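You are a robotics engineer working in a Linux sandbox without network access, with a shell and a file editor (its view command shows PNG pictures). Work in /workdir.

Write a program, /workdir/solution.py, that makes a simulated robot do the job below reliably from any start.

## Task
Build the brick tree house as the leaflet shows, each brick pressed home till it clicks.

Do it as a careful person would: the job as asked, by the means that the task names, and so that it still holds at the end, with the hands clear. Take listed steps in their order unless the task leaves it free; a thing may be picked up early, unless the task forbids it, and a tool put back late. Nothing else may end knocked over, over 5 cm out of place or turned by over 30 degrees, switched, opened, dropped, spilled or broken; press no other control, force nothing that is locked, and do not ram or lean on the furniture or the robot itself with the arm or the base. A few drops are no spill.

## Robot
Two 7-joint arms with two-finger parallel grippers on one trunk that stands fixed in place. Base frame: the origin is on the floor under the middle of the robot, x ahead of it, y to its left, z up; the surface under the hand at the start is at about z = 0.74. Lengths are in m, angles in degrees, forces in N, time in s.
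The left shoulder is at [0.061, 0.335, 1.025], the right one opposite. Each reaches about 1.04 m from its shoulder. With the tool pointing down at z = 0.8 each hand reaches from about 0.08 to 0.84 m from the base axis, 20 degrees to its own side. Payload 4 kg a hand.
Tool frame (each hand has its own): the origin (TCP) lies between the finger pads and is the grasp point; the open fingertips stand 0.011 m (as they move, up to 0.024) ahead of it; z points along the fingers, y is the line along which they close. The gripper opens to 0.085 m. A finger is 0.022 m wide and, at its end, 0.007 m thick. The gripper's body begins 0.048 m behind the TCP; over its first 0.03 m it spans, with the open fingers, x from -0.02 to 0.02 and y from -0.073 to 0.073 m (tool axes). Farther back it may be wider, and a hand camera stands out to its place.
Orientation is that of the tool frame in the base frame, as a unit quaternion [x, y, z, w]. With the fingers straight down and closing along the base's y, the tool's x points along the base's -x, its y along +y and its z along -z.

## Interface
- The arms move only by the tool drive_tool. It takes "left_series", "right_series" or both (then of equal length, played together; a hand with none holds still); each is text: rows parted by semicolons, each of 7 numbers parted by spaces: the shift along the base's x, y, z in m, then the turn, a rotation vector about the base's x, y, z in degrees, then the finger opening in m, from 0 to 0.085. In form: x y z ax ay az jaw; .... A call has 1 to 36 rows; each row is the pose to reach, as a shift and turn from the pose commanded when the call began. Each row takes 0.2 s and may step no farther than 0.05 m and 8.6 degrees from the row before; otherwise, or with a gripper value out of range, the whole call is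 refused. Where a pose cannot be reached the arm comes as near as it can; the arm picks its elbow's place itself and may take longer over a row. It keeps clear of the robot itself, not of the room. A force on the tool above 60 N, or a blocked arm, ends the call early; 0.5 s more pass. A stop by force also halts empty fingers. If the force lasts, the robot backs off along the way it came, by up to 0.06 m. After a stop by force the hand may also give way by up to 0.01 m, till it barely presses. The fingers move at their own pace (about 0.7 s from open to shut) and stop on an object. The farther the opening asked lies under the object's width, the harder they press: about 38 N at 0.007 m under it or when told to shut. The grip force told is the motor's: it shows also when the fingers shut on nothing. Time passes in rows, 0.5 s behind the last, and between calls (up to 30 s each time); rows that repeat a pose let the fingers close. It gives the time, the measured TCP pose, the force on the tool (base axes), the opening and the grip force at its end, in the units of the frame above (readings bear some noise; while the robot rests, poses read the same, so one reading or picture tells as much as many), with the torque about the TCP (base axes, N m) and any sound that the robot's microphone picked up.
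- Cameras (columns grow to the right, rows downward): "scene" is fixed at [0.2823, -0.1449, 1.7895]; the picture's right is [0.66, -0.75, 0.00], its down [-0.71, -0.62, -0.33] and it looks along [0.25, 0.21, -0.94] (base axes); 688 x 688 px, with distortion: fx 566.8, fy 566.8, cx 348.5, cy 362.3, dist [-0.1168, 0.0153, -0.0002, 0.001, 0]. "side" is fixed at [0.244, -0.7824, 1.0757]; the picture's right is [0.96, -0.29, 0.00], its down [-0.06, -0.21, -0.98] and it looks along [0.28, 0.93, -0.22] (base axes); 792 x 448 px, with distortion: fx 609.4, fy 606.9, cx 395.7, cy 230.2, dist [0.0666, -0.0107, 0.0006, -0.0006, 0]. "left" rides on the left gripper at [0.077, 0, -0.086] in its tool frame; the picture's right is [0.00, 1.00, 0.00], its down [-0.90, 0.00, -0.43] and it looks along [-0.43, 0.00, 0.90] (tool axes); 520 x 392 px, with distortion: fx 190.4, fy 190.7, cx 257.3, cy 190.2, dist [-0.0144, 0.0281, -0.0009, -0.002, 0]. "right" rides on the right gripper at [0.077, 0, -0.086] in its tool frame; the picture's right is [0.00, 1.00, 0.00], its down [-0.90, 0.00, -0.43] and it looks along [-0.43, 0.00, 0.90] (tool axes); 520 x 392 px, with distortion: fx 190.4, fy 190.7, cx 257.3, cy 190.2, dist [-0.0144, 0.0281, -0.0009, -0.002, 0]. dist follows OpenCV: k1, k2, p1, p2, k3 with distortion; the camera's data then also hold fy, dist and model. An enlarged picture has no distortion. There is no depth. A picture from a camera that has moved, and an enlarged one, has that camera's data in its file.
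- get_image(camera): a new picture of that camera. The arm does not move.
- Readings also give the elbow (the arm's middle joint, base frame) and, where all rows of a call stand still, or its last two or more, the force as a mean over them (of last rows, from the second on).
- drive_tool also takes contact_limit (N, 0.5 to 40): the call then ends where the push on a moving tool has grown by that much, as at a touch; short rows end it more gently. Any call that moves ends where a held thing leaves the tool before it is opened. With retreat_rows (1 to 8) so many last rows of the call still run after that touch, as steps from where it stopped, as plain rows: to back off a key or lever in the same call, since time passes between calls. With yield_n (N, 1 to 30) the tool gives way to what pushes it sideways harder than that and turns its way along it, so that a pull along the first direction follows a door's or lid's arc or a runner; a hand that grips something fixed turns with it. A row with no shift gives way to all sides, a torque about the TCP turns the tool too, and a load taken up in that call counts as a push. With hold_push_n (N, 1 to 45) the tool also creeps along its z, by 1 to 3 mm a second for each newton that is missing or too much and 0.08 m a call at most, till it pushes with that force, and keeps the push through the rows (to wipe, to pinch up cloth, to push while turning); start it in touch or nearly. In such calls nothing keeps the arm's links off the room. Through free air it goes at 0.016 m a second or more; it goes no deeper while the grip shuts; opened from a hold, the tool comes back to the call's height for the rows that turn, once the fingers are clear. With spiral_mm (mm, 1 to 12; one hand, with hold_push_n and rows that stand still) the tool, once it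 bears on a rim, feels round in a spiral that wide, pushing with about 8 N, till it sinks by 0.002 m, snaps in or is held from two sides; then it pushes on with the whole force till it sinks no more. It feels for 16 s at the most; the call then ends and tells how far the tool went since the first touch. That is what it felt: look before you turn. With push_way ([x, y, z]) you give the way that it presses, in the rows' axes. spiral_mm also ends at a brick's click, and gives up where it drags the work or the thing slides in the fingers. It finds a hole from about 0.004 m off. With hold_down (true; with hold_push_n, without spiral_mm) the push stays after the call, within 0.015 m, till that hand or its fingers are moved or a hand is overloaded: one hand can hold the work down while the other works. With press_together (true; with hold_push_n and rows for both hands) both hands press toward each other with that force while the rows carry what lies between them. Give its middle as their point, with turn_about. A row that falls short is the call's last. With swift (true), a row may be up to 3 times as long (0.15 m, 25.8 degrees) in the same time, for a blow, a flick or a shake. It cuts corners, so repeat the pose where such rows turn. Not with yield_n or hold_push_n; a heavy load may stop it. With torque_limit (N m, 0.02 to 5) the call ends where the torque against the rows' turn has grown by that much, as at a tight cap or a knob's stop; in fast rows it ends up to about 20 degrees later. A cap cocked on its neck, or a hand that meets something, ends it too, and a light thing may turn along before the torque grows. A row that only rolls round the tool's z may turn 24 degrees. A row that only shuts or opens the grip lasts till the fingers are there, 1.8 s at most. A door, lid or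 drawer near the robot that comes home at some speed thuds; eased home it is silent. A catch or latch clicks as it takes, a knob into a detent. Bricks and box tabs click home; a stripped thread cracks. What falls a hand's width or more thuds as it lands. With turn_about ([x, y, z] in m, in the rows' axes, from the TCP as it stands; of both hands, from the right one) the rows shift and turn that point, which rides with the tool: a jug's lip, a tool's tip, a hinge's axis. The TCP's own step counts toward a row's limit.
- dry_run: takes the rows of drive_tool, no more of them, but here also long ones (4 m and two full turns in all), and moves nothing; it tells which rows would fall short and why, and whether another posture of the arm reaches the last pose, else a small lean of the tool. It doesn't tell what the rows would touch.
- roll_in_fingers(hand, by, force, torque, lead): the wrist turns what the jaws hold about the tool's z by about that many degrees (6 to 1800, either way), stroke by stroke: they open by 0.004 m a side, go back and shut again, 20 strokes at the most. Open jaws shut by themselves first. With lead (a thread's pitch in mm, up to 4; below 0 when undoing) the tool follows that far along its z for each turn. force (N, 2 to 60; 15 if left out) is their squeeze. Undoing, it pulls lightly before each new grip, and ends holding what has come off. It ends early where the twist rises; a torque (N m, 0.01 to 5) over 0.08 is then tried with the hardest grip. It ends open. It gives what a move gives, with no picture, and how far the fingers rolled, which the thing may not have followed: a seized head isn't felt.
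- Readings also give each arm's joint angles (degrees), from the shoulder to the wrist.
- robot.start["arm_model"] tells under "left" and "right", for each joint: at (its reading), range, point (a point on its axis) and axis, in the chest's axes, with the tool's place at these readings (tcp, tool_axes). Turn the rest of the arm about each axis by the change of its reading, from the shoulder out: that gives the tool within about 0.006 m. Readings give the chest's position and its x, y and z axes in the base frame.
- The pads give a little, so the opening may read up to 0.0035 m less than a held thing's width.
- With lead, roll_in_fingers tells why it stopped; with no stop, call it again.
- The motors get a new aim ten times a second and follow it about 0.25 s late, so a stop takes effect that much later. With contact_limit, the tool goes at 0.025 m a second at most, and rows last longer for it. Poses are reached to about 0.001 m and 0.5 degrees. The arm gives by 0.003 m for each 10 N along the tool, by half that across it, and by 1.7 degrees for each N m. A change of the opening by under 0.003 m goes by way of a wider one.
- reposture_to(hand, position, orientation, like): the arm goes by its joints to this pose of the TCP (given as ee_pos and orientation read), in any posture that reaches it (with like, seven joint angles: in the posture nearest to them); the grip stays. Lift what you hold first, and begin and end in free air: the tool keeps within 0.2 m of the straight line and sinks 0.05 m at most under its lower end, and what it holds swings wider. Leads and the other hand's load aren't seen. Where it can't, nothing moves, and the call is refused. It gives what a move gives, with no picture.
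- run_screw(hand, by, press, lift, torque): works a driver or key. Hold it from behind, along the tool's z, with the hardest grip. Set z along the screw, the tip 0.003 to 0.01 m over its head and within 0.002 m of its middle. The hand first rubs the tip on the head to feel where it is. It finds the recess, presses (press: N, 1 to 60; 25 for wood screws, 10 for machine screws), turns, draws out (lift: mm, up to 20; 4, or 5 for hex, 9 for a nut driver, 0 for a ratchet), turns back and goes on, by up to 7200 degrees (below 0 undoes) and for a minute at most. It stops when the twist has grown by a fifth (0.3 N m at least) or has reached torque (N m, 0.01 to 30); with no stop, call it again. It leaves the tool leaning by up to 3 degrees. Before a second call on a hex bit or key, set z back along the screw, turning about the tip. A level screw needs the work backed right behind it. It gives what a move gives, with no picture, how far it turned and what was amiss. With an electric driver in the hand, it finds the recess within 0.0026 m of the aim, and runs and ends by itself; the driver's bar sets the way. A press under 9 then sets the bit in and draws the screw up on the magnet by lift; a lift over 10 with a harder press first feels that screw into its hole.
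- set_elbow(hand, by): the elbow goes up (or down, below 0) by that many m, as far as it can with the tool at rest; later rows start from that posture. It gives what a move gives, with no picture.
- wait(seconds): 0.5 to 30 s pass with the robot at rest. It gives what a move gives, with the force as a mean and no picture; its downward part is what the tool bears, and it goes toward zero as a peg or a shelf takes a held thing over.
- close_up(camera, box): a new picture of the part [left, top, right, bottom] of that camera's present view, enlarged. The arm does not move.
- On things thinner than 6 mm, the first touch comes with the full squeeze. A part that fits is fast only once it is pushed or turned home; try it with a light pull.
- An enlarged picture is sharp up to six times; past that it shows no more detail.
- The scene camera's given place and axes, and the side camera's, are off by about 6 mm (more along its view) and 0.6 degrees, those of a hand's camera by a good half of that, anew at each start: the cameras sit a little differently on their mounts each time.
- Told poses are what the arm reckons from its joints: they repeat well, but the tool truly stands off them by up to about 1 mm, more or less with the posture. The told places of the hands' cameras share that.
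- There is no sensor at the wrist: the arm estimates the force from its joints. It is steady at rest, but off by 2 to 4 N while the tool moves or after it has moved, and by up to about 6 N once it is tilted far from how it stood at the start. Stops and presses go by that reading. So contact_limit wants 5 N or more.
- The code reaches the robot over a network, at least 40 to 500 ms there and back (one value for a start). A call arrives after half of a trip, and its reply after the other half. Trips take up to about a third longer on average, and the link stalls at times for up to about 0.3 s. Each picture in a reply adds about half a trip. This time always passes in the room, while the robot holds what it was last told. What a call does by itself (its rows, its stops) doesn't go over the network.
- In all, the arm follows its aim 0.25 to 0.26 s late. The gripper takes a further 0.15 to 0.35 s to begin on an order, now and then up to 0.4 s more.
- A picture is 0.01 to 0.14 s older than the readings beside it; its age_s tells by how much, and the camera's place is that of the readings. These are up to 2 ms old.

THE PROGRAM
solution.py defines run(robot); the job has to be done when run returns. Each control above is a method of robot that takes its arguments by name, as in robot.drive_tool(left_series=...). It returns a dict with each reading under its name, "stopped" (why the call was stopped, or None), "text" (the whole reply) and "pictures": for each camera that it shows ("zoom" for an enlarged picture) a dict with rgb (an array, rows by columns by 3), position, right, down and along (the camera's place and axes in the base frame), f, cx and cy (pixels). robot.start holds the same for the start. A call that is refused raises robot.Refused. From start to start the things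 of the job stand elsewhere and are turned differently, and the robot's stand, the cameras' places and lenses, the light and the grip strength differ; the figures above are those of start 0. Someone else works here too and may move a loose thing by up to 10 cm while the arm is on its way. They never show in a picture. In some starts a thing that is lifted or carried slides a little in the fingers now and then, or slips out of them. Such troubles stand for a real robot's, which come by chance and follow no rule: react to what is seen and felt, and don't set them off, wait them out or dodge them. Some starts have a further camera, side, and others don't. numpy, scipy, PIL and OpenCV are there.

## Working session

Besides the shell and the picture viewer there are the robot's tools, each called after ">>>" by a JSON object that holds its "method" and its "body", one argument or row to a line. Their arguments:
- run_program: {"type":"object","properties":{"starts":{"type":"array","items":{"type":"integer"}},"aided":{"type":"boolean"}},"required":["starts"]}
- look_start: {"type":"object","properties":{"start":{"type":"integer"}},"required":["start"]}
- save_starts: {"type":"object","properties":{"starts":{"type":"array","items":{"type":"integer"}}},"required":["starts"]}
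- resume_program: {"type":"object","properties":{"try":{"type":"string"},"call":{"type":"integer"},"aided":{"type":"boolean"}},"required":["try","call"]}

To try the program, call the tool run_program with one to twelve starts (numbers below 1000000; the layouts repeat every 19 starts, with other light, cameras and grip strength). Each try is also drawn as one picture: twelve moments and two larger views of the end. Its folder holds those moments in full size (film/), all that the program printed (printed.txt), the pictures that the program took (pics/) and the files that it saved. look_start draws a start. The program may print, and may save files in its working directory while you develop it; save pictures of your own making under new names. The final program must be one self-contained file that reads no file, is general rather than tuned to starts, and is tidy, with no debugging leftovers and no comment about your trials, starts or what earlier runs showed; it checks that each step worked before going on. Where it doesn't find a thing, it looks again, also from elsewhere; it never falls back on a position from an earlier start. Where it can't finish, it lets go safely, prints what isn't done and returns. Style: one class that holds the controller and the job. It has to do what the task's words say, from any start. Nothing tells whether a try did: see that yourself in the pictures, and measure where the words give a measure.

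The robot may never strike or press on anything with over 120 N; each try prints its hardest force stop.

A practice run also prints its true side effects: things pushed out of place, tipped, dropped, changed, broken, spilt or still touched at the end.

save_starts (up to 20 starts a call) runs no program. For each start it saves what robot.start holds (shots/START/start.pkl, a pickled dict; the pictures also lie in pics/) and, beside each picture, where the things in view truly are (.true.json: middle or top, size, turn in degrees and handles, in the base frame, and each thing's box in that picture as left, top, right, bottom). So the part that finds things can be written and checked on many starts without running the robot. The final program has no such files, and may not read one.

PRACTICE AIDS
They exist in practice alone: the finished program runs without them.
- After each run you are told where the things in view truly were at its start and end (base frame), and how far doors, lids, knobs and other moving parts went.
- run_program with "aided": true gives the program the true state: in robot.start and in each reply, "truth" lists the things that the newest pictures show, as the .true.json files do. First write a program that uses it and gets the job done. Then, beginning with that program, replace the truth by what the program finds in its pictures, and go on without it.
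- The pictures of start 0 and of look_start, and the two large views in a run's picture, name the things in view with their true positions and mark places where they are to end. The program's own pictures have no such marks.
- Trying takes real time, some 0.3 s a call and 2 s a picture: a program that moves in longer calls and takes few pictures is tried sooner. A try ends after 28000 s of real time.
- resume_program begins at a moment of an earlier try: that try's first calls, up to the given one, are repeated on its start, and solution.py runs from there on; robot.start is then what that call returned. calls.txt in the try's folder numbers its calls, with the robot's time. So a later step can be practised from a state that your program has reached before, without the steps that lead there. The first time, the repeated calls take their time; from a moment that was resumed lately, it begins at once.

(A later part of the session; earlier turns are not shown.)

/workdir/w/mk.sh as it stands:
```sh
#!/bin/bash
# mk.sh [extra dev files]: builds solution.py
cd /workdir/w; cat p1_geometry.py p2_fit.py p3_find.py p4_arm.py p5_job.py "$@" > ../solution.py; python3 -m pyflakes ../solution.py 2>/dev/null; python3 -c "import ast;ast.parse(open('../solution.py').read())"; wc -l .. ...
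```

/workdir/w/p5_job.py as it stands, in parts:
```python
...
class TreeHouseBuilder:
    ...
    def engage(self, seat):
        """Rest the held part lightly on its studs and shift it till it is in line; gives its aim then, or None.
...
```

```bash
cd /workdir/runs; sed -n 320,345p 031_start813991/trace.txt | cut -c1-260; echo; sed -n 310,330p 021_start57/trace.txt | cut -c1-260; echo; sed -n 52,100p 031_start581882/trace.txt | cut -c1-260
```

```text
  558 c375     held scores 0.70 0.70 0.70 0.70 0.70 0.47 moved(tool axes) [ 0.9  0.5 -1. ] [ 0.3  1.5 -0.4]
  558 c375     plate fit 0.70 rim 0.70 n 100 moved [-1.1 -0.7 -0.4] [0.1 0.4 0.2]
  558 c375     GAUGE align 11 off(tool xy) 2.75 0.06 beside 2.79 above 31.60 32.06 turn [ 0.   1.6 -0.4]
  561 c376     drive engage right to [609.4  21.9 878.2] err [ 0.3 -0.3 -0.6] 0.3deg F [0.3, -1.6, -0.3] T [0.03, -0.11, -0.26] w 0.0317 J   []
  563 c377     drive engage right to [607.4  20.2 871.4] err [1.  0.7 3. ] 0.6deg F [1.1, 0.3, 3.4] T [-0.07, 0.04, -0.26] w 0.0317 J   []
  563 c378    pic 66 engage right [616.  27. 839.] 0.12
  563 c378     held scores 0.71 0.71 0.71 0.72 0.71 0.43 moved(tool axes) [ 0.  -0.4 -0.3] [-0.  -0.6 -0.2]
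  563 c378     plate fit 0.72 rim 0.70 n 96 moved [-0.5  0.1  0.1] [ 0. -0.  0.]
  563 c378     GAUGE engage 11 off(tool xy) 0.46 0.08 beside 0.48 above 3.91 4.00 turn [-0.3  0.1 -0.1]
  563 c378    press seat [607.9  20.6 870.4]
  565 c379     drive press right to [606.7  19.8 867.6] err [1.7 1.1 6.4] 0.6deg F [0.0, -0.9, 7.4] T [0.1, 0.07, -0.21] w 0.0317 J   []
  566 c380     drive press right to [605.9  19.3 863.6] err [2.2 1.2 7.5] 0.8deg F [-1.1, -1.5, 8.1] T [0.3, 0.03, -0.19] w 0.0317 J   ['heard: click']
  567 c381     drive press right to [607.9  20.6 869.1] err [0.4 0.  2.1] 0.4deg F [-1.5, -2.2, 2.2] T [0.41, -0.07, -0.14] w 0.0317 J   ['heard: pop']
  567 c381    PRESSED 11 sunk -0.7 F 8 grip 33.5 clicked
  571 c386    pic 67 proud right [609.  21. 851.] 0.15
  571 c386     plate fit 0.69 rim 0.69 n 141 moved [0.1 0.2 0.1] [-0. -0.  0.]
  571 c386    PROUD 11 0.03 scores ['0.75', '0.75'] clicks 12 real 1038 cpu 107
  581 c391    pic 68 inspect left [794. 573. 761.] 0.18
  581 c391     fresh: green 2x6@[798 575 761] tilt0 yaw82 m0.75 | missing 0
  581 c391  TAKE green 2x6@[798 575 761] tilt0 yaw82 m0.75 left lean 30 gripcost 0.0 cost 3.5 open 0.048 PUT green 2x6@[679 534 761] tilt0 yaw100 m0.60
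  602 c404    pic 69 inspect left [679. 534. 761.] 0.18
  602 c404     fresh: green 2x6@[679 534 761] tilt0 yaw100 m0.76 | missing 0
  602 c404  TAKE green 2x6@[679 534 761] tilt0 yaw100 m0.76 left lean 0 gripcost 0.0 cost 0.5 open 0.048 SEAT 12
  615 c412    pic 70 align left [664.  70. 866.] 0.15
  615 c412     held scores 0.78 0.78 0.78 0.79 0.42 0.43 moved(tool axes) [ 2.2 -0.9 -2. ] [-0.2  0.4  0.4]
  615 c412     plate fit 0.67 rim 0.71 n 68 moved [ 0.5  0.8 -0.5] [-0.  -0.1 -0.2]

  480 c347     drive engage left to [589.7 -28.7 874.2] err [-0.2 -0.7  2.5] 0.3deg F [-0.7, 0.3, 4.5] T [-0.06, -0.1, -0.08] w 0.0316 J   []
  480 c348    pic 66 engage left [589. -38. 841.] 0.12
  480 c348     held scores 0.73 0.73 0.72 0.73 0.73 0.73 moved(tool axes) [-0.   0.1 -0.4] [-0.  -0.3  0. ]
  480 c348     plate fit 0.71 rim 0.73 n 1226 moved [-0.4  0.2  0.2] [-0. -0. -0.]
  480 c348     GAUGE engage 10 off(tool xy) 0.72 0.17 beside 0.78 above 3.84 3.93 turn [-0.1 -0.2 -0.1]
  480 c348    press seat [590.2 -29.1 872.8]
  482 c349     drive press left to [589.  -28.2 870. ] err [ 0.7 -1.3  6.2] 0.2deg F [-1.9, 1.2, 10.1] T [0.03, -0.04, 0.01] w 0.0316 J   []
  483 c350     drive press left to [588.2 -27.7 866. ] err [ 1.3 -1.7  7.6] 0.3deg F [-0.5, 0.3, 12.3] T [0.03, 0.11, 0.02] w 0.0316 J   []
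  484 c351     drive press left to [587.5 -27.2 862. ] err [ 1.9 -2.1 11.5] 0.7deg F [-0.8, -0.4, 17.2] T [0.03, 0.15, 0.03] w 0.0316 J   []
  486 c352     drive press left to [586.8 -26.7 858. ] err [ 2.7 -2.5 15.4] 1.1deg F [0.1, -0.2, 21.7] T [0.02, 0.18, 0.03] w 0.0316 J   ['heard: click']
  486 c353     drive press left to [590.2 -29.1 871.4] err [-0.4 -0.5  2.2] 0.3deg F [-1.6, 0.9, 4.6] T [-0.1, 0.02, 0.02] w 0.0316 J   []
  486 c353    PRESSED 10 sunk -0.6 F 22 grip 35.5 clicked
  488 c354     drive release left to [590.2 -29.1 871.4] err [0.1 0.2 0.1] 0.3deg F [0.4, -1.9, 2.0] T [0.26, -0.07, 0.0] w 0.0456 J   ['heard: pop']
  491 c358    pic 67 proud left [590. -27. 851.] 0.15
  491 c358     plate fit 0.71 rim 0.74 n 2131 moved [ 0.4 -0.2  0.2] [0.2 0.1 0. ]
  491 c358    PROUD 10 0.52 scores ['0.77', '0.71'] clicks 11 real 1003 cpu 71
  499 c363    pic 68 inspect right [468.  23. 755.] 0.13
  499 c363     fresh: blue slope@[467  22 755] tilt21 yaw-90 m0.74 | missing 0
  499 c363  TAKE blue slope@[467  22 755] tilt21 yaw-90 m0.74 right lean 22 gripcost 0.1 cost 1.6 open 0.048 SEAT 11
  511 c370  !! drive RuntimeError('the blue slope is not between the fingers')
  511 c370    FREE blue slope 0.0224 [505.3  16.3 922. ] stopped in row 14 (right hand): the held thing left the tool; the commanded pose is now the measured one thud

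  145 c81      GAUGE align 0 off(tool xy) -0.48 1.45 beside 1.76 above 30.99 31.10 turn [-0.3  0.1  0.2]
  148 c82      drive engage left to [692.1 151.5 795.7] err [-0.   0.3  0. ] 0.3deg F [0.2, 0.8, 0.1] T [0.09, 0.01, 0.03] w 0.0316 J   []
  150 c83      drive engage left to [691.7 149.7 788.9] err [0.6 0.1 2.4] 0.3deg F [-0.8, 1.4, 3.8] T [-0.15, 0.04, 0.03] w 0.0316 J   []
  150 c84     pic 20 engage left [693. 140. 756.] 0.12
  150 c84      held scores 0.66 0.66 0.65 0.66 0.37 0.65 moved(tool axes) [0.1 0.4 0. ] [-0.2 -0.3  0. ]
  150 c84      plate fit 0.75 rim 0.79 n 67 moved [-0.1  0.1 -0.1] [-0.2 -0.3 -0.1]
  150 c84      GAUGE engage 0 off(tool xy) -0.20 -0.00 beside 0.20 above 3.37 3.64 turn [-0.7 -0.3  0. ]
  150 c84     press seat [692.4 149.5 787.8]
  152 c85      drive press left to [690.9 150.  785. ] err [ 1.4 -0.2  5.9] 0.5deg F [-1.7, 1.5, 8.4] T [-0.02, 0.1, -0.01] w 0.0316 J   []
  153 c86      drive press left to [690.1 150.2 781. ] err [ 2.1 -0.6  9.6] 0.5deg F [-0.9, 1.1, 11.9] T [0.09, 0.15, 0.04] w 0.0316 J   []
  154 c87      drive press left to [689.2 150.5 777. ] err [ 2.7 -0.7 11.1] 0.9deg F [-1.7, 1.4, 13.6] T [-0.06, 0.23, 0.04] w 0.0316 J   []
  155 c88      drive press left to [688.4 150.7 773. ] err [ 3.5 -0.9 15. ] 1.3deg F [-2.3, 2.5, 18.8] T [-0.14, 0.1, -0.09] w 0.0316 J   ['heard: click']
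  156 c89      drive press left to [692.4 149.5 786. ] err [ 0.8 -0.1  1.9] 0.5deg F [-0.8, 1.7, 2.0] T [-0.31, -0.04, -0.11] w 0.0316 J   ['heard: pop']
  156 c89     PRESSED 0 sunk -0.2 F 19 grip 31.5 clicked
  160 c94     pic 21 proud left [691. 149. 768.] 0.15
  160 c94      plate fit 0.82 rim 0.86 n 119 moved [ 1.9 -0.6 -0.1] [ 0.  -0.1 -0. ]
  160 c94     PROUD 0 0.37 scores ['0.61', '0.61'] clicks 1 real 420 cpu 52
  164 c97     pic 22 inspect left [579. 326. 761.] 0.13
  164 c97      fresh: brown 2x2@[570 262 761] tilt0 yaw26 m0.81 | missing 0
  170 c100    pic 23 inspect left [555. 578. 761.] 0.13
  170 c100     fresh: brown 2x2@[555 578 761] tilt0 yaw79 m0.79 | missing 0
  170 c100  TAKE brown 2x2@[555 578 761] tilt0 yaw79 m0.79 left lean 0 gripcost 0.0 cost 0.4 open 0.048 SEAT 1
  182 c108    pic 24 align left [683. 234. 784.] 0.12
  182 c108     held scores 0.69 0.69 0.69 0.70 0.40 0.68 moved(tool axes) [ 0.3  0.9 -0.5] [-0.   1.   0.2]
  182 c108     plate fit 0.89 rim 0.95 n 45 moved [-0.2 -0.  -0. ] [-0.1 -0.1  0. ]
  182 c108     GAUGE align 1 off(tool xy) 0.62 0.12 beside 0.72 above 30.75 31.05 turn [-0.1  1.   0.4]
  184 c109     drive engage left to [680.8 245.9 795.6] err [ 0.6 -0.3 -0.1] 0.4deg F [0.7, 0.7, -0.6] T [-0.13, 0.03, 0.16] w 0.0316 J   []
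  186 c110     drive engage left to [680.4 244.  788.8] err [ 0.9 -0.4  2.4] 0.5deg F [1.5, 1.1, 1.3] T [-0.24, 0.19, 0.08] w 0.0316 J   []
  186 c111    pic 25 engage left [683. 234. 756.] 0.12
  186 c111     held scores 0.64 0.64 0.64 0.65 0.41 0.64 moved(tool axes) [ 0.4 -0.6 -0.7] [-0.  -1.6  0.1]
  186 c111     plate fit 0.89 rim 0.95 n 43 moved [ 0.4 -0.6  0.2] [-0.  -0.  -0.1]
  186 c111     GAUGE engage 1 off(tool xy) -0.15 0.01 beside 0.18 above 3.61 4.08 turn [ 0.3 -1.4  0.2]
  186 c111    press seat [681.1 243.9 787.4]
  188 c112     drive press left to [679.6 244.2 784.6] err [ 1.6 -0.6  6.1] 0.5deg F [0.3, 2.2, 7.0] T [-0.11, 0.2, -0.04] w 0.0316 J   []
  190 c113     drive press left to [678.7 244.3 780.6] err [ 2.7 -0.4  7.4] 0.7deg F [0.5, 2.2, 8.6] T [-0.09, 0.16, 0.11] w 0.0316 J   []
  191 c114     drive press left to [677.8 244.4 776.6] err [ 3.7 -0.5 11.3] 0.7deg F [0.2, 2.2, 13.4] T [-0.27, 0.2, -0.05] w 0.0316 J   ['heard: click']
  192 c115     drive press left to [681.1 243.9 785.9] err [ 0.5 -0.   2. ] 0.4deg F [-0.2, 1.7, 1.5] T [-0.1, 0.17, 0.01] w 0.0316 J   []
  192 c115    PRESSED 1 sunk -0.5 F 13 grip 31.0 clicked
  194 c116     drive release left to [681.1 243.9 785.9] err [0.3 0.1 2. ] 0.4deg F [0.1, 2.1, -1.7] T [-0.19, 0.19, 0.2] w 0.0456 J   []
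  197 c120    pic 26 proud left [681. 243. 768.] 0.15
  197 c120     plate fit 0.87 rim 0.94 n 83 moved [-0.3  0.2 -0.2] [0.1 0.  0. ]
  197 c120    PROUD 1 0.15 scores ['0.62', '0.61'] clicks 2 real 500 cpu 57
  202 c123    pic 27 inspect left [570. 262. 761.] 0.13
  202 c123     fresh: brown 2x2@[570 262 761] tilt0 yaw26 m0.80 | missing 0
  202 c123  TAKE brown 2x2@[570 262 761] tilt0 yaw26 m0.80 left lean 0 gripcost 0.0 cost 0.4 open 0.048 SEAT 2
  212 c131    pic 28 align left [695. 138. 802.] 0.12
  212 c131     held scores 0.72 0.72 0.71 0.73 0.47 0.72 moved(tool axes) [ 1.2  0.4 -0.6] [0.  0.6 0.1]
  212 c131     plate fit 0.62 rim 0.60 n 69 moved [ 0.2 -0.2  0.1] [ 0.1  0.1 -0. ]
  212 c131     GAUGE align 2 off(tool xy) 1.48 -0.21 beside 1.46 above 30.14 30.47 turn [ 0.2  0.9 -0. ]
```

```bash
cd /workdir/runs; grep -n "PRESSED\|heard\|PROUD\|TAMP\|!!" 031_start581882/trace.txt | cut -c1-230
```

```text
63:  155 c88      drive press left to [688.4 150.7 773. ] err [ 3.5 -0.9 15. ] 1.3deg F [-2.3, 2.5, 18.8] T [-0.14, 0.1, -0.09] w 0.0316 J   ['heard: click']
64:  156 c89      drive press left to [692.4 149.5 786. ] err [ 0.8 -0.1  1.9] 0.5deg F [-0.8, 1.7, 2.0] T [-0.31, -0.04, -0.11] w 0.0316 J   ['heard: pop']
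65:  156 c89     PRESSED 0 sunk -0.2 F 19 grip 31.5 clicked
68:  160 c94     PROUD 0 0.37 scores ['0.61', '0.61'] clicks 1 real 420 cpu 52
87:  191 c114     drive press left to [677.8 244.4 776.6] err [ 3.7 -0.5 11.3] 0.7deg F [0.2, 2.2, 13.4] T [-0.27, 0.2, -0.05] w 0.0316 J   ['heard: click']
89:  192 c115    PRESSED 1 sunk -0.5 F 13 grip 31.0 clicked
93:  197 c120    PROUD 1 0.15 scores ['0.62', '0.61'] clicks 2 real 500 cpu 57
107:  219 c135     drive engage left to [691.9 149.3 814.5] err [ 0.  -0.6  0.3] 0.2deg F [0.4, 0.8, -0.2] T [0.06, 0.05, -0.05] w 0.0316 J   ['heard: click']
115:  225 c142    PROUD 2 3.26 scores ['0.66', '0.67'] clicks 3 real 557 cpu 62
116:  225 c142    !! TAMP
123:  235 c149     drive press left to [689.4 149.2 813.5] err [ 2.4 -0.9 10.5] 0.9deg F [-1.0, 0.4, 12.6] T [0.07, -0.01, 0.13] w 0.0 J   ['heard: click']
125:  236 c150    PRESSED 2 sunk 0.3 F 13 grip 29.5 clicked
129:  238 c154    PROUD 2 0.01 scores ['0.59', '0.59'] clicks 4 real 581 cpu 62
149:  269 c174     drive press left to [675.7 245.2 784.3] err [ 5.9 -1.3 22.9] 1.4deg F [-3.1, 1.9, 29.6] T [-0.28, 0.09, 0.07] w 0.0316 J   ['heard: click']
151:  270 c175    PRESSED 3 sunk -0.1 F 30 grip 37.9 clicked
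154:  274 c180    PROUD 3 0.62 scores ['0.57', '0.57'] clicks 5 real 643 cpu 66
176:  318 c212     drive press left to [683.4 198.1 801. ] err [ 4.9 -2.1 19.1] 1.3deg F [-1.7, 1.4, 22.9] T [-0.07, 0.08, 0.25] w 0.0316 J   ['heard: click']
178:  319 c213    PRESSED 4 sunk -0.3 F 23 grip 32.8 clicked
181:  323 c218    PROUD 4 1.18 scores ['0.77', '0.77'] clicks 6 real 730 cpu 74
203:  382 c254     drive press left to [687.7 164.4 813.5] err [ 5.3 -1.7 19.1] 1.4deg F [-0.9, 1.3, 22.9] T [0.06, 0.03, 0.05] w 0.0316 J   ['heard: click']
205:  383 c255    PRESSED 5 sunk -0.3 F 23 grip 32.0 clicked
208:  387 c260    PROUD 5 -0.08 scores ['0.73', '0.74'] clicks 7 real 821 cpu 86
225:  412 c277     drive press left to [679.1 249.3 823.1] err [ 3.  -0.8 10.7] 0.8deg F [0.5, 0.9, 12.9] T [-0.07, -0.08, 0.1] w 0.0316 J   ['heard: click']
227:  412 c278    PRESSED 6 sunk 0.1 F 13 grip 31.6 clicked
230:  416 c283    PROUD 6 -0.84 scores ['0.68', '0.68'] clicks 8 real 861 cpu 90
247:  439 c300     drive press left to [692.1 150.3 840. ] err [ 3.  -1.4 11.6] 0.7deg F [-0.5, 1.5, 13.3] T [-0.17, -0.08, 0.02] w 0.0316 J   ['heard: click']
249:  440 c301    PRESSED 7 sunk -0.8 F 13 grip 31.3 clicked
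252:  444 c306    PROUD 7 0.98 scores ['0.78', '0.79'] clicks 9 real 901 cpu 92
269:  467 c323     drive press left to [688.1 181.3 840.9] err [ 3.1 -1.6 11.2] 0.8deg F [1.4, 0.2, 14.5] T [-0.02, 0.13, 0.08] w 0.0316 J   ['heard: click']
271:  468 c324    PRESSED 8 sunk -0.4 F 14 grip 31.7 clicked
274:  472 c329    PROUD 8 1.59 scores ['0.70', '0.70'] clicks 10 real 941 cpu 95
303:  536 c371    PRESSED 9 sunk 0.6 F 49 grip 31.8 !! NO CLICK
306:  540 c376    PROUD 9 3.35 scores ['0.75', '0.75'] clicks 10 real 1037 cpu 105
307:  540 c376    !! TAMP
322:  558 c390    PRESSED 9 sunk -3.6 F 47 grip 31.5 !! NO CLICK
330:  570 c400    PROUD 9 !! None scores ['0.75', '0.75'] clicks 10 real 1096 cpu 107
347:  594 c418     drive press left to [681.8 242.9 846.3] err [ 2.3 -1.4  7.6] 0.5deg F [1.0, 1.5, 9.9] T [-0.03, 0.06, 0.2] w 0.0316 J   ['heard: click']
349:  595 c419    PRESSED 9 sunk -0.8 F 10 grip 38.5 clicked
352:  599 c424    PROUD 9 0.45 scores ['0.66', '0.66'] clicks 11 real 1148 cpu 109
392:  656 c465     drive press left to [689.3 152.3 851.7] err [ 4.4 -2.5 19.4] 1.2deg F [-0.5, 0.4, 22.8] T [-0.18, 0.06, 0.17] w 0.0316 J   ['heard: click']
394:  658 c466    PRESSED 10 sunk -0.6 F 23 grip 31.8 clicked
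397:  661 c471    PROUD 10 1.09 scores ['0.71', '0.72'] clicks 12 real 1243 cpu 115
417:  703 c501     drive press left to [688.2 180.3 863.9] err [1.8 0.1 7.1] 0.8deg F [0.4, 0.1, 9.1] T [0.12, -0.25, -0.01] w 0.0316 J   ['heard: click']
419:  704 c502    PRESSED 11 sunk -0.3 F 9 grip 31.8 clicked
422:  708 c507    PROUD 11 -1.21 scores ['0.74', '0.61'] clicks 13 real 1300 cpu 120
439:  732 c524     drive press left to [680.1 244.9 860.2] err [ 3.2  0.6 10.8] 0.9deg F [0.4, 0.7, 13.8] T [0.01, 0.08, 0.08] w 0.0316 J   ['heard: click']
441:  733 c525    PRESSED 12 sunk -0.0 F 14 grip 31.8 clicked
444:  737 c530    PROUD 12 0.25 scores ['0.72', '0.73'] clicks 14 real 1340 cpu 123
465:  790 c565     drive press left to [679.4 244.5 875.3] err [ 3.7  0.4 15.6] 1.0deg F [-1.4, 2.7, 18.9] T [-0.17, -0.28, 0.05] w 0.0316 J   ['heard: click']
467:  791 c566    PRESSED 13 sunk -0.8 F 19 grip 31.6 clicked
470:  794 c571    PROUD 13 0.22 scores ['0.77', '0.78'] clicks 15 real 1412 cpu 130
494:  825 c595     drive press left to [674.1 245.5 871.6] err [ 9.7  0.1 34.2] 2.3deg F [-1.0, 0.8, 0.2] T [-0.07, -0.1, -0.04] w 0.0316 J  stopped in row 1 (left hand): the force on the tool passed its limit at 60 N (the reading
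496:  826 c596    PRESSED 14 sunk 4.6 F 41 grip 31.4 clicked
500:  830 c601    PROUD 14 -0.42 scores ['0.79', '0.79'] clicks 16 real 1475 cpu 132
```

```bash
cd /workdir/runs; sed -n 280,350p 031_start581882/trace.txt | cut -c1-220; echo ...; sed -n 478,500p 031_start581882/trace.txt | cut -c1-260; grep -c "drive engage.*heard: click" */trace.txt | grep -v ':0'
```

```text
  508 c349  TAKE brown 2x2@[566  55 761] tilt0 yaw20 m0.82 left lean 0 gripcost 0.0 cost 0.3 open 0.048 SEAT 9
  518 c357    pic 61 align left [685. 232. 847.] 0.12
  518 c357     held scores 0.69 0.69 0.68 0.69 0.37 0.69 moved(tool axes) [ 0.3  0.6 -0.4] [0.2 0.4 0.1]
  518 c357     plate fit 0.73 rim 0.78 n 88 moved [-0.2  0.2  0.3] [ 0.   0.1 -0. ]
  518 c357     GAUGE align 9 off(tool xy) 0.75 0.06 beside 0.86 above 30.00 30.21 turn [ 0.3  0.5 -0.2]
  520 c358     drive engage left to [682.7 245.2 860.2] err [ 0.8 -0.8 -0.4] 0.2deg F [0.2, -0.5, 1.2] T [0.22, -0.07, -0.07] w 0.0316 J   []
  522 c359     drive engage left to [682.3 243.3 853.4] err [ 0.9 -0.8  2.5] 0.1deg F [0.1, 0.6, 3.9] T [-0.05, 0.15, 0.14] w 0.0316 J   []
  522 c360    pic 62 engage left [684. 233. 821.] 0.12
  522 c360     held scores 0.71 0.71 0.71 0.72 0.41 0.71 moved(tool axes) [-0.3 -0.   0. ] [ 0.2  0.1 -0.1]
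  522 c360     plate fit 0.72 rim 0.75 n 75 moved [ 0.   0.1 -0. ] [ 0.  -0.1 -0. ]
  522 c360     GAUGE engage 9 off(tool xy) 0.33 0.24 beside 0.47 above 3.69 3.78 turn [0.3 0.1 0.2]
  522 c360    press seat [683.  243.2 852.2]
  524 c361     drive press left to [681.4 243.4 849.4] err [ 1.7 -0.9  6.5] 0.3deg F [0.4, 0.2, 9.1] T [-0.01, 0.19, 0.18] w 0.0316 J   []
  525 c362     drive press left to [680.6 243.5 845.4] err [ 2.4 -1.  10.5] 0.7deg F [0.0, 1.2, 14.4] T [0.02, 0.16, 0.08] w 0.0316 J   []
  526 c363     drive press left to [679.7 243.7 841.4] err [ 3.5 -1.2 14.4] 0.9deg F [-0.4, 1.1, 18.3] T [0.08, 0.11, -0.02] w 0.0316 J   []
  528 c364     drive press left to [678.8 243.8 837.4] err [ 4.5 -1.3 18.4] 1.1deg F [-0.4, 1.2, 23.2] T [0.03, 0.18, 0.05] w 0.0316 J   []
  529 c365     drive press left to [678.  243.9 833.4] err [ 5.2 -1.4 22.4] 1.3deg F [0.0, 2.0, 27.7] T [-0.06, 0.35, -0.02] w 0.0316 J   []
  530 c366     drive press left to [677.1 244.  829.4] err [ 6.2 -1.5 26.3] 1.5deg F [-1.1, 1.9, 33.5] T [-0.11, 0.2, -0.09] w 0.0316 J   []
  531 c367     drive press left to [676.2 244.2 825.4] err [ 7.1 -1.8 30.2] 1.8deg F [-2.2, 1.9, 38.5] T [-0.02, 0.06, 0.12] w 0.0316 J   []
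  532 c368     drive press left to [675.3 244.3 821.4] err [ 8.  -1.9 32.3] 2.4deg F [-1.0, 2.3, 40.4] T [-0.05, 0.06, 0.04] w 0.0316 J   []
  534 c369     drive press left to [674.5 244.4 817.4] err [ 8.9 -2.1 35.1] 2.5deg F [-0.8, 1.9, 43.3] T [-0.06, 0.12, -0.01] w 0.0316 J   []
  535 c370     drive press left to [673.6 244.6 813.4] err [10.1 -2.4 38.2] 2.2deg F [-2.6, 2.2, 48.9] T [-0.04, -0.08, 0.07] w 0.0316 J   []
  536 c371     drive press left to [683.  243.2 849.6] err [ 0.5 -1.   2.2] 0.2deg F [-0.6, 1.8, 3.5] T [-0.12, -0.02, -0.08] w 0.0316 J   []
  536 c371    PRESSED 9 sunk 0.6 F 49 grip 31.8 !! NO CLICK
  540 c376    pic 63 proud left [683. 243. 832.] 0.15
  540 c376     plate fit 0.71 rim 0.75 n 87 moved [ 0.3 -0.3 -0.4] [-0.  0. -0.]
  540 c376    PROUD 9 3.35 scores ['0.75', '0.75'] clicks 10 real 1037 cpu 105
  540 c376    !! TAMP
  542 c377     drive tamp left to [684.7 226.7 891.8] err [-0.  -1.1 -0.1] 0.2deg F [0.0, 0.6, -1.3] T [0.01, -0.01, 0.04] w 0.0 J   []
  544 c379     drive tamp left to [683.  242.6 889. ] err [-0.3 -1.3 -0.1] 0.2deg F [-0.5, 0.8, 0.3] T [-0.07, -0.06, 0.04] w 0.0 J   []
  545 c380     drive tamp left to [682.6 242.6 871.2] err [ 0.4 -1.   1.9] 0.3deg F [-0.5, 1.7, 3.8] T [-0.03, 0.13, 0.07] w 0.0 J   []
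  545 c380    press seat [683.  242.6 869. ]
  546 c381     drive press left to [681.5 242.8 866.2] err [ 1.3 -1.1  6.8] 0.5deg F [-0.8, 1.5, 8.4] T [0.04, 0.12, 0.0] w 0.0 J   []
  548 c382     drive press left to [680.6 242.9 862.2] err [ 2.3 -1.1 10.8] 0.6deg F [-0.6, 1.5, 12.7] T [-0.1, 0.03, 0.17] w 0.0 J   []
  549 c383     drive press left to [679.8 243.1 858.2] err [ 3.1 -1.5 14.7] 0.7deg F [-0.3, 1.4, 18.1] T [0.05, 0.15, -0.08] w 0.0 J   []
  550 c384     drive press left to [678.9 243.2 854.2] err [ 3.9 -1.6 18.7] 1.1deg F [-1.0, 1.2, 22.6] T [-0.03, 0.27, -0.08] w 0.0 J   []
  551 c385     drive press left to [678.  243.3 850.2] err [ 4.8 -1.5 22.6] 1.4deg F [-0.8, 1.1, 27.2] T [0.04, 0.07, -0.03] w 0.0 J   []
  552 c386     drive press left to [677.1 243.4 846.2] err [ 5.9 -1.8 26.5] 1.6deg F [-1.3, 1.2, 31.8] T [0.15, -0.02, -0.09] w 0.0 J   []
  554 c387     drive press left to [676.3 243.6 842.2] err [ 6.6 -2.  30.5] 2.0deg F [-1.2, 1.0, 37.2] T [0.11, 0.14, -0.02] w 0.0 J   []
  555 c388     drive press left to [675.4 243.7 838.2] err [ 7.6 -2.1 34.4] 2.1deg F [-1.3, 1.8, 42.0] T [0.26, 0.12, -0.03] w 0.0 J   []
  556 c389     drive press left to [674.5 243.8 834.2] err [ 8.5 -2.2 38.4] 2.4deg F [-1.6, 2.1, 47.0] T [0.11, 0.14, -0.04] w 0.0 J   []
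  558 c390     drive press left to [683.  242.6 870.6] err [ 0.3 -1.   2.5] 0.3deg F [-0.6, 1.1, 2.1] T [0.02, -0.12, -0.07] w 0.0 J   []
  558 c390    PRESSED 9 sunk -3.6 F 47 grip 31.5 !! NO CLICK
  559 c391     drive tamp left to [683.  242.6 905.6] err [-0.1 -1.2  0.4] 0.2deg F [-0.4, -0.3, -1.3] T [0.18, 0.03, 0.01] w 0.0 J   []
  560 c394    pic 64 proud left [683. 243. 832.] 0.15
  560 c394     plate fit 0.69 rim 0.73 n 83 moved [ 0.6 -0.   0.4] [ 0.  -0.1 -0. ]
  565 c397    pic 65 proud left [683. 243. 832.] 0.15
  565 c397     plate fit 0.60 rim 0.58 n 235 moved [0.4 1.4 0.5] [ 0.5 -0.  -0.1]
  570 c400    pic 66 proud left [683. 243. 832.] 0.15
  570 c400     plate fit 0.70 rim 0.75 n 86 moved [0.1 0.1 0.2] [ 0. -0. -0.]
  570 c400    PROUD 9 !! None scores ['0.75', '0.75'] clicks 10 real 1096 cpu 107
  570 c400    FREE None 0.0848 [685.1 225.3 891. ] None None
  576 c405    pic 67 inspect left [683. 243. 836.] 0.13
  576 c405     fresh: brown 2x2@[686 242 836] tilt0 yaw94 m0.76 | missing 0
  576 c405  TAKE brown 2x2@[686 242 836] tilt0 yaw94 m0.76 left lean 0 gripcost 0.0 cost 0.8 open 0.048 SEAT 9
  587 c413    pic 68 align left [682. 252. 847.] 0.12
  587 c413     held scores 0.73 0.73 0.72 0.74 0.44 0.45 moved(tool axes) [ 0.9 -0.7  0.7] [ 0.1 -1.  -0.1]
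  587 c413     plate fit 0.65 rim 0.66 n 131 moved [-0.6  1.2  0.3] [ 0.4  0.3 -0. ]
  587 c413     GAUGE align 9 off(tool xy) -0.56 -0.95 beside 1.18 above 27.98 28.47 turn [-0.4 -1.3  0. ]
  589 c414     drive engage left to [684.  244.6 861.9] err [-0.1 -1.4 -0.1] 0.3deg F [0.2, 0.9, 0.0] T [0.01, 0.02, 0.01] w 0.0316 J   []
  591 c415     drive engage left to [683.6 242.7 855.1] err [ 0.4 -1.5  1.9] 0.4deg F [0.1, 2.1, 3.5] T [-0.24, 0.07, 0.09] w 0.0316 J   []
  591 c416    pic 69 engage left [683. 252. 822.] 0.12
  591 c416     held scores 0.72 0.72 0.72 0.73 0.43 0.72 moved(tool axes) [ 0.9  0.1 -0.2] [0.1 0.4 0.2]
  591 c416     plate fit 0.65 rim 0.64 n 117 moved [ 0.   0.2 -0.3] [0.  0.1 0.1]
  591 c416     GAUGE engage 9 off(tool xy) 0.23 0.05 beside 0.29 above 3.84 3.99 turn [0.  0.5 0.2]
  591 c416    press seat [684.2 242.6 853.1]
  593 c417     drive press left to [682.7 242.8 850.3] err [ 1.1 -1.6  6.3] 0.5deg F [-0.5, 1.4, 7.9] T [-0.19, -0.05, 0.0] w 0.0316 J   []
  594 c418     drive press left to [681.8 242.9 846.3] err [ 2.3 -1.4  7.6] 0.5deg F [1.0, 1.5, 9.9] T [-0.03, 0.06, 0.2] w 0.0316 J   ['heard: click']
  595 c419     drive press left to [684.2 242.6 851.9] err [ 0.1 -1.   2. ] 0.2deg F [-0.8, 1.1, 4.1] T [-0.17, -0.09, 0.05] w 0.0316 J   []
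  595 c419    PRESSED 9 sunk -0.8 F 10 grip 38.5 clicked
  599 c424    pic 70 proud left [683. 243. 832.] 0.15
...
  811 c583     drive engage left to [683.3 246.1 918.2] err [-0.5  0.3 -0. ] 0.5deg F [-0.7, -0.3, 0.1] T [0.27, -0.07, 0.24] w 0.032 J   []
  813 c584     drive engage left to [682.8 244.2 911.4] err [0.4 0.5 2.8] 0.4deg F [-1.2, 0.3, 3.6] T [0.06, -0.11, 0.06] w 0.032 J   []
  813 c585    pic 95 engage left [684. 235. 879.] 0.12
  813 c585     held scores 0.76 0.76 0.75 0.76 0.39 0.75 moved(tool axes) [-0.1 -0.1 -0.2] [0.1 0.1 0.1]
  813 c585     plate fit 0.72 rim 0.77 n 98 moved [0.1 0.1 0.2] [-0. -0.  0.]
  813 c585     GAUGE engage 14 off(tool xy) 0.29 0.37 beside 0.56 above 3.77 3.79 turn [ 0.  -0.1  0.3]
  813 c585    press seat [683.5 244.1 910.4]
  815 c586     drive press left to [682.  244.3 907.6] err [1.1 0.4 6.6] 0.4deg F [-1.7, 0.0, 8.3] T [-0.12, 0.07, 0.05] w 0.032 J   []
  816 c587     drive press left to [681.1 244.5 903.6] err [ 1.8  0.2 10.6] 0.8deg F [-1.2, 0.2, 13.4] T [0.09, -0.02, 0.06] w 0.032 J   []
  817 c588     drive press left to [680.2 244.6 899.6] err [ 2.8  0.2 14.5] 1.0deg F [-0.2, 0.2, 18.1] T [0.04, -0.12, 0.01] w 0.032 J   []
  818 c589     drive press left to [679.4 244.7 895.6] err [ 3.6  0.1 18.4] 1.0deg F [0.6, 0.0, 23.2] T [-0.04, -0.06, -0.11] w 0.032 J   []
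  820 c590     drive press left to [678.5 244.8 891.6] err [ 4.4 -0.1 22.4] 1.4deg F [-0.8, 1.2, 28.1] T [0.05, 0.21, -0.09] w 0.0316 J   []
  821 c591     drive press left to [677.6 245.  887.6] err [ 5.4 -0.3 26.1] 1.8deg F [-1.1, 1.3, 32.9] T [-0.02, 0.05, -0.01] w 0.0316 J   []
  822 c592     drive press left to [676.8 245.1 883.6] err [ 6.4 -0.4 30. ] 1.8deg F [0.0, 1.6, 37.6] T [-0.01, 0.06, -0.11] w 0.0316 J   []
  823 c593     drive press left to [675.9 245.2 879.6] err [ 6.9 -0.3 33.2] 2.2deg F [0.5, 2.4, 39.9] T [0.04, 0.05, -0.03] w 0.0316 J   []
  824 c594     drive press left to [675.  245.4 875.6] err [ 7.9 -0.5 34.8] 2.3deg F [2.6, 2.1, 41.4] T [-0.05, 0.24, 0.04] w 0.0316 J   []
  825 c595     drive press left to [674.1 245.5 871.6] err [ 9.7  0.1 34.2] 2.3deg F [-1.0, 0.8, 0.2] T [-0.07, -0.1, -0.04] w 0.0316 J  stopped in row 1 (left hand): the force on the tool passed its limit at 60 N (the readings are from after the  ['heard: cli
  826 c596     drive press left to [683.5 244.1 903.8] err [0.7 0.9 2.4] 0.4deg F [-1.5, 2.7, 3.7] T [-0.06, -0.06, 0.02] w 0.0316 J   []
  826 c596    PRESSED 14 sunk 4.6 F 41 grip 31.4 clicked
  828 c597     drive release left to [683.5 244.1 903.8] err [0.7 0.9 2.2] 0.4deg F [0.0, 0.9, -2.2] T [-0.02, -0.06, 0.07] w 0.0456 J   []
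  830 c601    pic 96 proud left [683. 245. 890.] 0.15
  830 c601     plate fit 0.67 rim 0.74 n 97 moved [ 1.1 -0.5 -0.6] [ 0.1 -0.1  0. ]
  830 c601    PROUD 14 -0.42 scores ['0.79', '0.79'] clicks 16 real 1475 cpu 132
031_start581882/trace.txt:1
```

```bash
cd /workdir/runs; cat > ../w/st1.py <<'E'
import re,glob,sys,collections,numpy as np
rows=collections.defaultdict(list)
for d in sorted(glob.glob('/workdir/runs/0[23]*_start*/trace.txt')):
    n=int(d.split('/')[-2][:3])
    if n<21: continue
    seat=None;seq=[];last=''
    for l in open(d):
        if 'GAUGE engage' in l: last=l[l.index('off('):].strip()
        if 'TAMP' in l: last='TAMP'
        m=re.search(r'press seat \[([^\]]*)\]',l)
        if m: seat=float(m.group(1).split()[2]);seq=[];continue
        m=re.search(r'drive press \w+ to \[([^\]]*)\] err \[([^\]]*)\].*? F \[([^\]]*)\]',l)
        if m and seat: seq.append((float(m.group(3).split(',')[2]),seat-float(m.group(1).split()[2])-float(m.group(2).split()[2])))
        m=re.search(r'PRESSED (\d+) sunk (\S+) F (\d+) grip \S+ (.*)',l)
        if m and seq:
            seq=seq[:-1]
            stuck=max([f for f,s in seq if s<-2.2],default=0)
            rows[int(m.group(1))].append((stuck,int(m.group(3)),m.group(4),d.split('/')[-2],last,seq))
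for k in sorted(rows):
    r=rows[k]; print(k,len(r),'stuck F',np.percentile([x[0] for x in r],[50,90,100]).round(),'click F',np.percentile([x[1] for x in r],[10,50,90,100]).round())
for k in sorted(rows):
    for x in rows[k]:
        if x[0]>21 or x[1]>36 or 'NO' in x[2]: print(k,x[2],x[3],x[4][:60],' '.join('%.0f:%.1f'%s for s in x[5]))
E
python3 ../w/st1.py
```

```text
0 38 stuck F [10. 11. 12.] click F [10. 14. 31. 45.]
1 34 stuck F [10. 12. 17.] click F [10. 14. 25. 29.]
2 34 stuck F [10. 12. 22.] click F [10. 12. 21. 27.]
3 34 stuck F [10. 12. 19.] click F [10. 14. 18. 30.]
4 40 stuck F [20. 22. 30.] click F [19. 22. 26. 32.]
5 34 stuck F [21. 25. 27.] click F [21. 25. 30. 34.]
6 33 stuck F [10. 13. 21.] click F [12. 15. 22. 32.]
7 33 stuck F [10. 11. 22.] click F [10. 12. 18. 24.]
8 33 stuck F [10. 11. 11.] click F [ 9. 13. 19. 25.]
9 35 stuck F [10. 13. 47.] click F [10. 14. 22. 49.]
10 33 stuck F [ 9. 11. 16.] click F [10. 17. 25. 34.]
11 34 stuck F [ 9. 11. 18.] click F [ 9. 13. 23. 29.]
12 34 stuck F [10. 12. 16.] click F [11. 16. 24. 27.]
13 35 stuck F [20. 23. 32.] click F [21. 23. 30. 33.]
14 33 stuck F [10. 13. 40.] click F [10. 14. 21. 41.]
0 !! NO CLICK 029_start29  6:-1.0 11:-1.0 15:-1.0 20:-1.0 24:-1.0 28:-1.0 33:-1.0 38:-1.0 43:-0.9
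0 !! NO CLICK 029_start29  5:-1.0 10:-1.0 14:-1.0 20:-0.9 25:-0.9 31:-0.9 36:-0.9 41:-0.9
0 !! NO CLICK 029_start29  6:0.2 13:0.3 18:0.3 24:0.3 31:0.3 37:0.4 42:0.4
0 !! NO CLICK 029_start29  6:0.4 14:0.5 21:0.5 30:0.5 37:0.5 45:0.6
2 clicked 021_start51 off(tool xy) 0.49 -0.15 beside 0.53 above 4.03 4.16 turn [-0 10:-4.1 16:-4.1 22:-3.9 20:1.2
4 !! NO CLICK 021_start42 off(tool xy) 0.10 -0.56 beside 0.59 above 3.89 4.33 turn [ 0 13:-4.0 19:-3.9 25:-3.6 30:-2.4 28:3.7 31:4.4
4 clicked 021_start47 off(tool xy) -0.24 -0.14 beside 0.30 above 3.67 3.94 turn [0 11:-3.4 16:-3.0 21:-2.7 22:-0.2 22:3.4
4 !! NO CLICK 021_start50 off(tool xy) 0.38 0.28 beside 0.65 above 4.08 4.50 turn [ 0. 10:-3.9 14:-3.6 15:0.4 18:0.5 17:6.2
4 !! NO CLICK 021_start58 off(tool xy) 0.23 -0.01 beside 0.29 above 3.74 4.34 turn [ 0 12:-3.8 17:-3.4 14:2.0 15:5.4
4 clicked 028_start29 off(tool xy) -0.04 0.01 beside 0.27 above 4.05 4.43 turn [-0 10:-3.7 14:-3.5 17:-3.4 21:-3.0 21:0.4
4 !! NO CLICK 028_start31 off(tool xy) 0.31 -0.00 beside 0.34 above 4.00 4.09 turn [0. 10:-3.9 13:-3.7 18:-3.1 20:-2.1 15:3.7 17:6.3
4 !! NO CLICK 028_start56 off(tool xy) 0.24 0.10 beside 0.33 above 3.68 4.19 turn [-0. 10:-3.5 15:-3.2 19:-2.7 17:1.1 18:5.3
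4 !! NO CLICK 031_start312205 off(tool xy) 0.51 -0.15 beside 0.55 above 4.28 4.35 turn [ 0 11:-3.9 16:-3.8 13:2.1 18:2.2 21:4.1
4 clicked 031_start320151 off(tool xy) 0.35 -0.01 beside 0.40 above 3.65 4.38 turn [ 0 12:-3.8 17:-3.6 22:-3.2 22:0.1
4 clicked 031_start38200 off(tool xy) 0.09 -0.35 beside 0.41 above 3.76 3.82 turn [-0 10:-3.7 13:-3.6 18:-3.3 22:-3.1 22:-0.1
4 clicked 031_start777708 off(tool xy) 0.51 -0.13 beside 0.59 above 4.10 4.52 turn [-0 11:-4.0 16:-3.8 22:-3.3 23:-0.7
4 clicked 031_start813991 off(tool xy) 0.46 0.07 beside 0.49 above 4.03 4.45 turn [-0. 7:-3.9 11:-3.5 18:-3.2 22:-2.8 23:-0.0
4 clicked 031_start861825 off(tool xy) -0.30 0.28 beside 0.51 above 3.43 4.12 turn [ 0 10:-3.6 16:-3.3 22:-3.0 24:0.3
4 clicked 031_start923390 off(tool xy) 0.36 0.16 beside 0.53 above 4.42 4.54 turn [ 0. 10:-3.9 15:-3.8 21:-3.5 25:-2.9 26:0.7
4 clicked 031_start925739 off(tool xy) 0.28 0.08 beside 0.32 above 3.33 4.05 turn [-0. 12:-3.4 14:-3.3 18:-3.2 22:-2.5 22:0.7
5 clicked 021_start41 off(tool xy) -0.15 0.03 beside 0.19 above 3.64 3.97 turn [ 0 9:-3.7 15:-3.5 20:-3.3 24:-2.6 26:0.5
5 clicked 021_start42 off(tool xy) -0.04 0.11 beside 0.19 above 3.61 3.71 turn [ 0 12:-3.4 18:-3.1 23:-2.6 26:0.1
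5 clicked 021_start57 off(tool xy) -0.23 0.08 beside 0.30 above 3.82 3.97 turn [-0 11:-3.6 16:-3.4 21:-3.1 25:-2.9 28:-0.1
5 clicked 021_start59 off(tool xy) 0.05 -0.10 beside 0.18 above 4.10 4.15 turn [-0 9:-3.9 14:-3.6 18:-3.3 22:-2.9 24:-0.0 25:3.2
5 clicked 028_start29 off(tool xy) -0.11 0.03 beside 0.12 above 3.65 3.86 turn [-0 9:-3.6 14:-3.5 18:-3.0 23:-2.8 26:-2.6 26:1.3
5 clicked 028_start44 off(tool xy) 0.00 -0.08 beside 0.09 above 3.43 3.91 turn [ 0 13:-3.4 17:-3.2 24:-2.9 27:-0.6 32:-0.1
5 clicked 028_start45 off(tool xy) 0.14 0.03 beside 0.16 above 3.95 4.02 turn [ 0. 8:-3.8 13:-3.7 18:-3.5 24:-3.3 24:-0.1
5 clicked 028_start52 off(tool xy) -0.23 0.10 beside 0.24 above 3.32 3.68 turn [-0 13:-3.2 16:-2.9 23:-2.6 26:-0.6 30:0.5
5 clicked 028_start65 off(tool xy) -0.14 -0.07 beside 0.21 above 3.32 3.39 turn [- 8:-3.1 12:-3.0 17:-2.8 21:-2.6 25:-2.4 25:1.7
5 !! NO CLICK 031_start312205 off(tool xy) -0.26 -0.01 beside 0.29 above 3.07 3.34 turn [- 6:-3.1 10:-2.9 14:-2.8 17:-2.1 18:0.8 21:1.2 16:9.4
5 clicked 031_start581882 off(tool xy) 0.09 0.14 beside 0.28 above 3.71 3.81 turn [ 0. 9:-3.6 14:-3.4 19:-3.5 22:-3.3 23:-0.3
5 clicked 031_start662087 off(tool xy) -0.33 0.03 beside 0.38 above 3.41 4.13 turn [-0 9:-3.6 14:-3.4 17:-3.3 21:-3.1 21:0.5
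5 clicked 031_start777708 off(tool xy) -0.16 -0.28 beside 0.46 above 3.55 4.03 turn [- 14:-3.6 19:-3.4 22:-3.1 27:-2.6 29:0.1
5 clicked 031_start810184 off(tool xy) -0.10 0.01 beside 0.10 above 3.65 3.75 turn [-0 9:-3.5 16:-3.3 21:-2.9 22:-0.1
5 clicked 031_start861825 off(tool xy) -0.05 -0.05 beside 0.15 above 3.63 3.72 turn [  10:-3.5 16:-3.4 22:-3.4 22:-0.2
5 clicked 031_start923390 off(tool xy) -0.00 -0.10 beside 0.09 above 3.58 3.67 turn [- 11:-3.4 16:-3.2 22:-3.1 25:-2.9 27:0.0
5 clicked 031_start925739 off(tool xy) -0.16 0.00 beside 0.18 above 3.55 3.81 turn [0. 10:-3.4 16:-3.2 17:-2.7 23:-2.6 26:0.0 27:1.2
6 clicked 031_start662087 off(tool xy) 0.10 -0.39 beside 0.45 above 3.41 3.47 turn [ 0 8:-3.4 16:-3.3 21:-3.1 23:-0.8 29:-0.4 17:8.9
7 clicked 031_start777708 off(tool xy) -0.05 0.34 beside 0.38 above 4.81 4.98 turn [-0 11:-4.1 17:-4.1 22:-4.0 21:0.6
9 clicked 028_start49 off(tool xy) 0.43 -0.06 beside 0.48 above 3.88 3.92 turn [0. 13:-3.9 18:-3.9 24:-3.4 23:1.1
9 !! NO CLICK 031_start581882 off(tool xy) 0.33 0.24 beside 0.47 above 3.69 3.78 turn [0.3 9:-3.7 14:-3.7 18:-3.6 23:-3.6 28:-3.6 34:-3.5 38:-3.4 40:-1.5 43:-0.3 49:0.6
9 !! NO CLICK 031_start581882 TAMP 8:-4.0 13:-4.0 18:-3.9 23:-3.9 27:-3.8 32:-3.7 37:-3.7 42:-3.6 47:-3.6
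11 !! NO CLICK 028_start56 off(tool xy) 0.31 -0.29 beside 0.48 above 3.71 3.87 turn [0. 8:-3.7 13:-3.7 18:-2.9 18:0.1 24:0.6 16:9.4
12 !! NO CLICK 028_start56 off(tool xy) -0.01 -0.54 beside 0.60 above 4.81 4.84 turn [- 7:-4.1 10:-4.0 16:-3.7 18:-1.5 19:1.8 19:5.4
13 clicked 021_start47 off(tool xy) -0.19 -0.13 beside 0.22 above 3.46 3.66 turn [0 9:-3.3 14:-3.1 18:-3.1 22:-2.8 25:-0.4 25:2.9
13 clicked 021_start48 off(tool xy) 0.01 -0.40 beside 0.54 above 5.05 5.09 turn [ 0 6:-3.9 10:-3.8 14:-3.6 18:-3.5 21:-3.0 20:-0.3
13 !! NO CLICK 021_start50 off(tool xy) -0.11 0.01 beside 0.11 above 3.92 4.07 turn [-0 8:-3.8 13:-3.6 16:-3.3 18:-1.5 20:1.1 17:7.9
13 clicked 021_start51 off(tool xy) -0.19 -0.01 beside 0.24 above 3.74 4.01 turn [- 8:-3.7 10:-3.4 15:-3.2 19:-2.9 23:-2.8 22:-0.0
13 clicked 021_start57 off(tool xy) -0.06 -0.08 beside 0.13 above 3.78 4.04 turn [  11:-3.8 13:-3.7 18:-3.5 24:-3.2 26:-0.4
13 !! NO CLICK 028_start29 off(tool xy) -0.50 0.33 beside 0.59 above 5.07 5.23 turn [ 0 5:-4.0 9:-4.0 13:-3.9 17:-3.8 21:-3.8 23:-3.3 27:-3.0 32:-2.9 24:12.2
13 clicked 028_start45 off(tool xy) 0.00 -0.06 beside 0.20 above 3.88 4.16 turn [ 0 10:-3.8 14:-3.7 19:-3.5 24:-3.0 26:-0.0
13 clicked 028_start53 off(tool xy) 0.10 -0.02 beside 0.10 above 3.79 3.97 turn [-0 11:-3.7 13:-3.4 18:-3.0 23:-2.8 23:0.0
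13 clicked 028_start55 off(tool xy) -0.18 0.15 beside 0.25 above 3.66 3.88 turn [ 0 9:-3.6 12:-3.4 18:-3.3 22:-2.7 25:-0.4
13 clicked 028_start56 off(tool xy) 0.07 0.11 beside 0.13 above 4.06 4.43 turn [-0. 7:-4.1 12:-3.9 17:-3.7 22:-3.0 18:2.4
13 clicked 031_start448517 off(tool xy) -0.22 -0.13 beside 0.33 above 3.51 3.72 turn [- 9:-3.4 14:-3.1 20:-3.1 23:-2.6 25:0.5
13 clicked 031_start810184 off(tool xy) -0.14 -0.02 beside 0.28 above 4.50 5.08 turn [- 9:-4.0 13:-3.7 18:-3.1 22:-2.8 22:0.7
13 clicked 031_start861825 off(tool xy) 0.27 0.02 beside 0.28 above 4.41 4.79 turn [ 0. 11:-3.9 18:-3.6 24:-3.3 25:-0.5
13 clicked 031_start925739 off(tool xy) 0.08 -0.16 beside 0.18 above 4.29 4.51 turn [-0 9:-3.9 13:-3.7 17:-3.7 22:-3.4 24:-0.3
14 clicked 021_start41 off(tool xy) 0.15 -0.46 beside 0.47 above 5.23 5.52 turn [ 0 8:-4.2 13:-4.0 18:-3.7 24:-3.2 21:2.5
14 clicked 031_start581882 off(tool xy) 0.29 0.37 beside 0.56 above 3.77 3.79 turn [ 0. 8:-3.8 13:-3.8 18:-3.7 23:-3.6 28:-3.6 33:-3.3 38:-3.2 40:-2.4 41:-0.0 0:4.6
```

```bash
cd /workdir/runs; grep -l "felt" */trace.txt | head; grep -h "felt" */trace.txt | cut -c1-300 | head; cd ../w; cat > e14.py <<'E'

def run(robot):
    R = robot.start; p = np.array(R['left_ee_pos']); print(p * 1000, R['left_force'])
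    def go(rows, **k):
        r = robot.drive_tool(left_series=';'.join('%.4f %.4f %.4f 0 0 0 %.4f' % tuple(x) for x in rows), **k)
        print(r['clock'], np.array(r['left_ee_pos']) * 1000, r['left_force'], r['stopped'], 'HEARD', r.get('heard'), [l for l in r['text'].split('\n') if 'left_' not in l and 'right_' not in l][:8]); return r
    # commanded: 678.0 243.9 833.4 ; ease off to 683 243.2 853.8
    w = 0.0228
    go([(0.005 * s, -0.0007 * s, 0.0204 * s, w) for s in (0.33, 0.66, 1)])
    go([(0, 0, 0, w)] * 2, hold_push_n=28, spiral_mm=2, push_way=[0, 0, -1])
    go([(0, 0, 0, 0.046)])
    go([(0, 0, 0.02, 0.046), (0, 0, 0.04, 0.046)])
E
./mk.sh trace.py e14.py
```

```text
1859 ../solution.py
```

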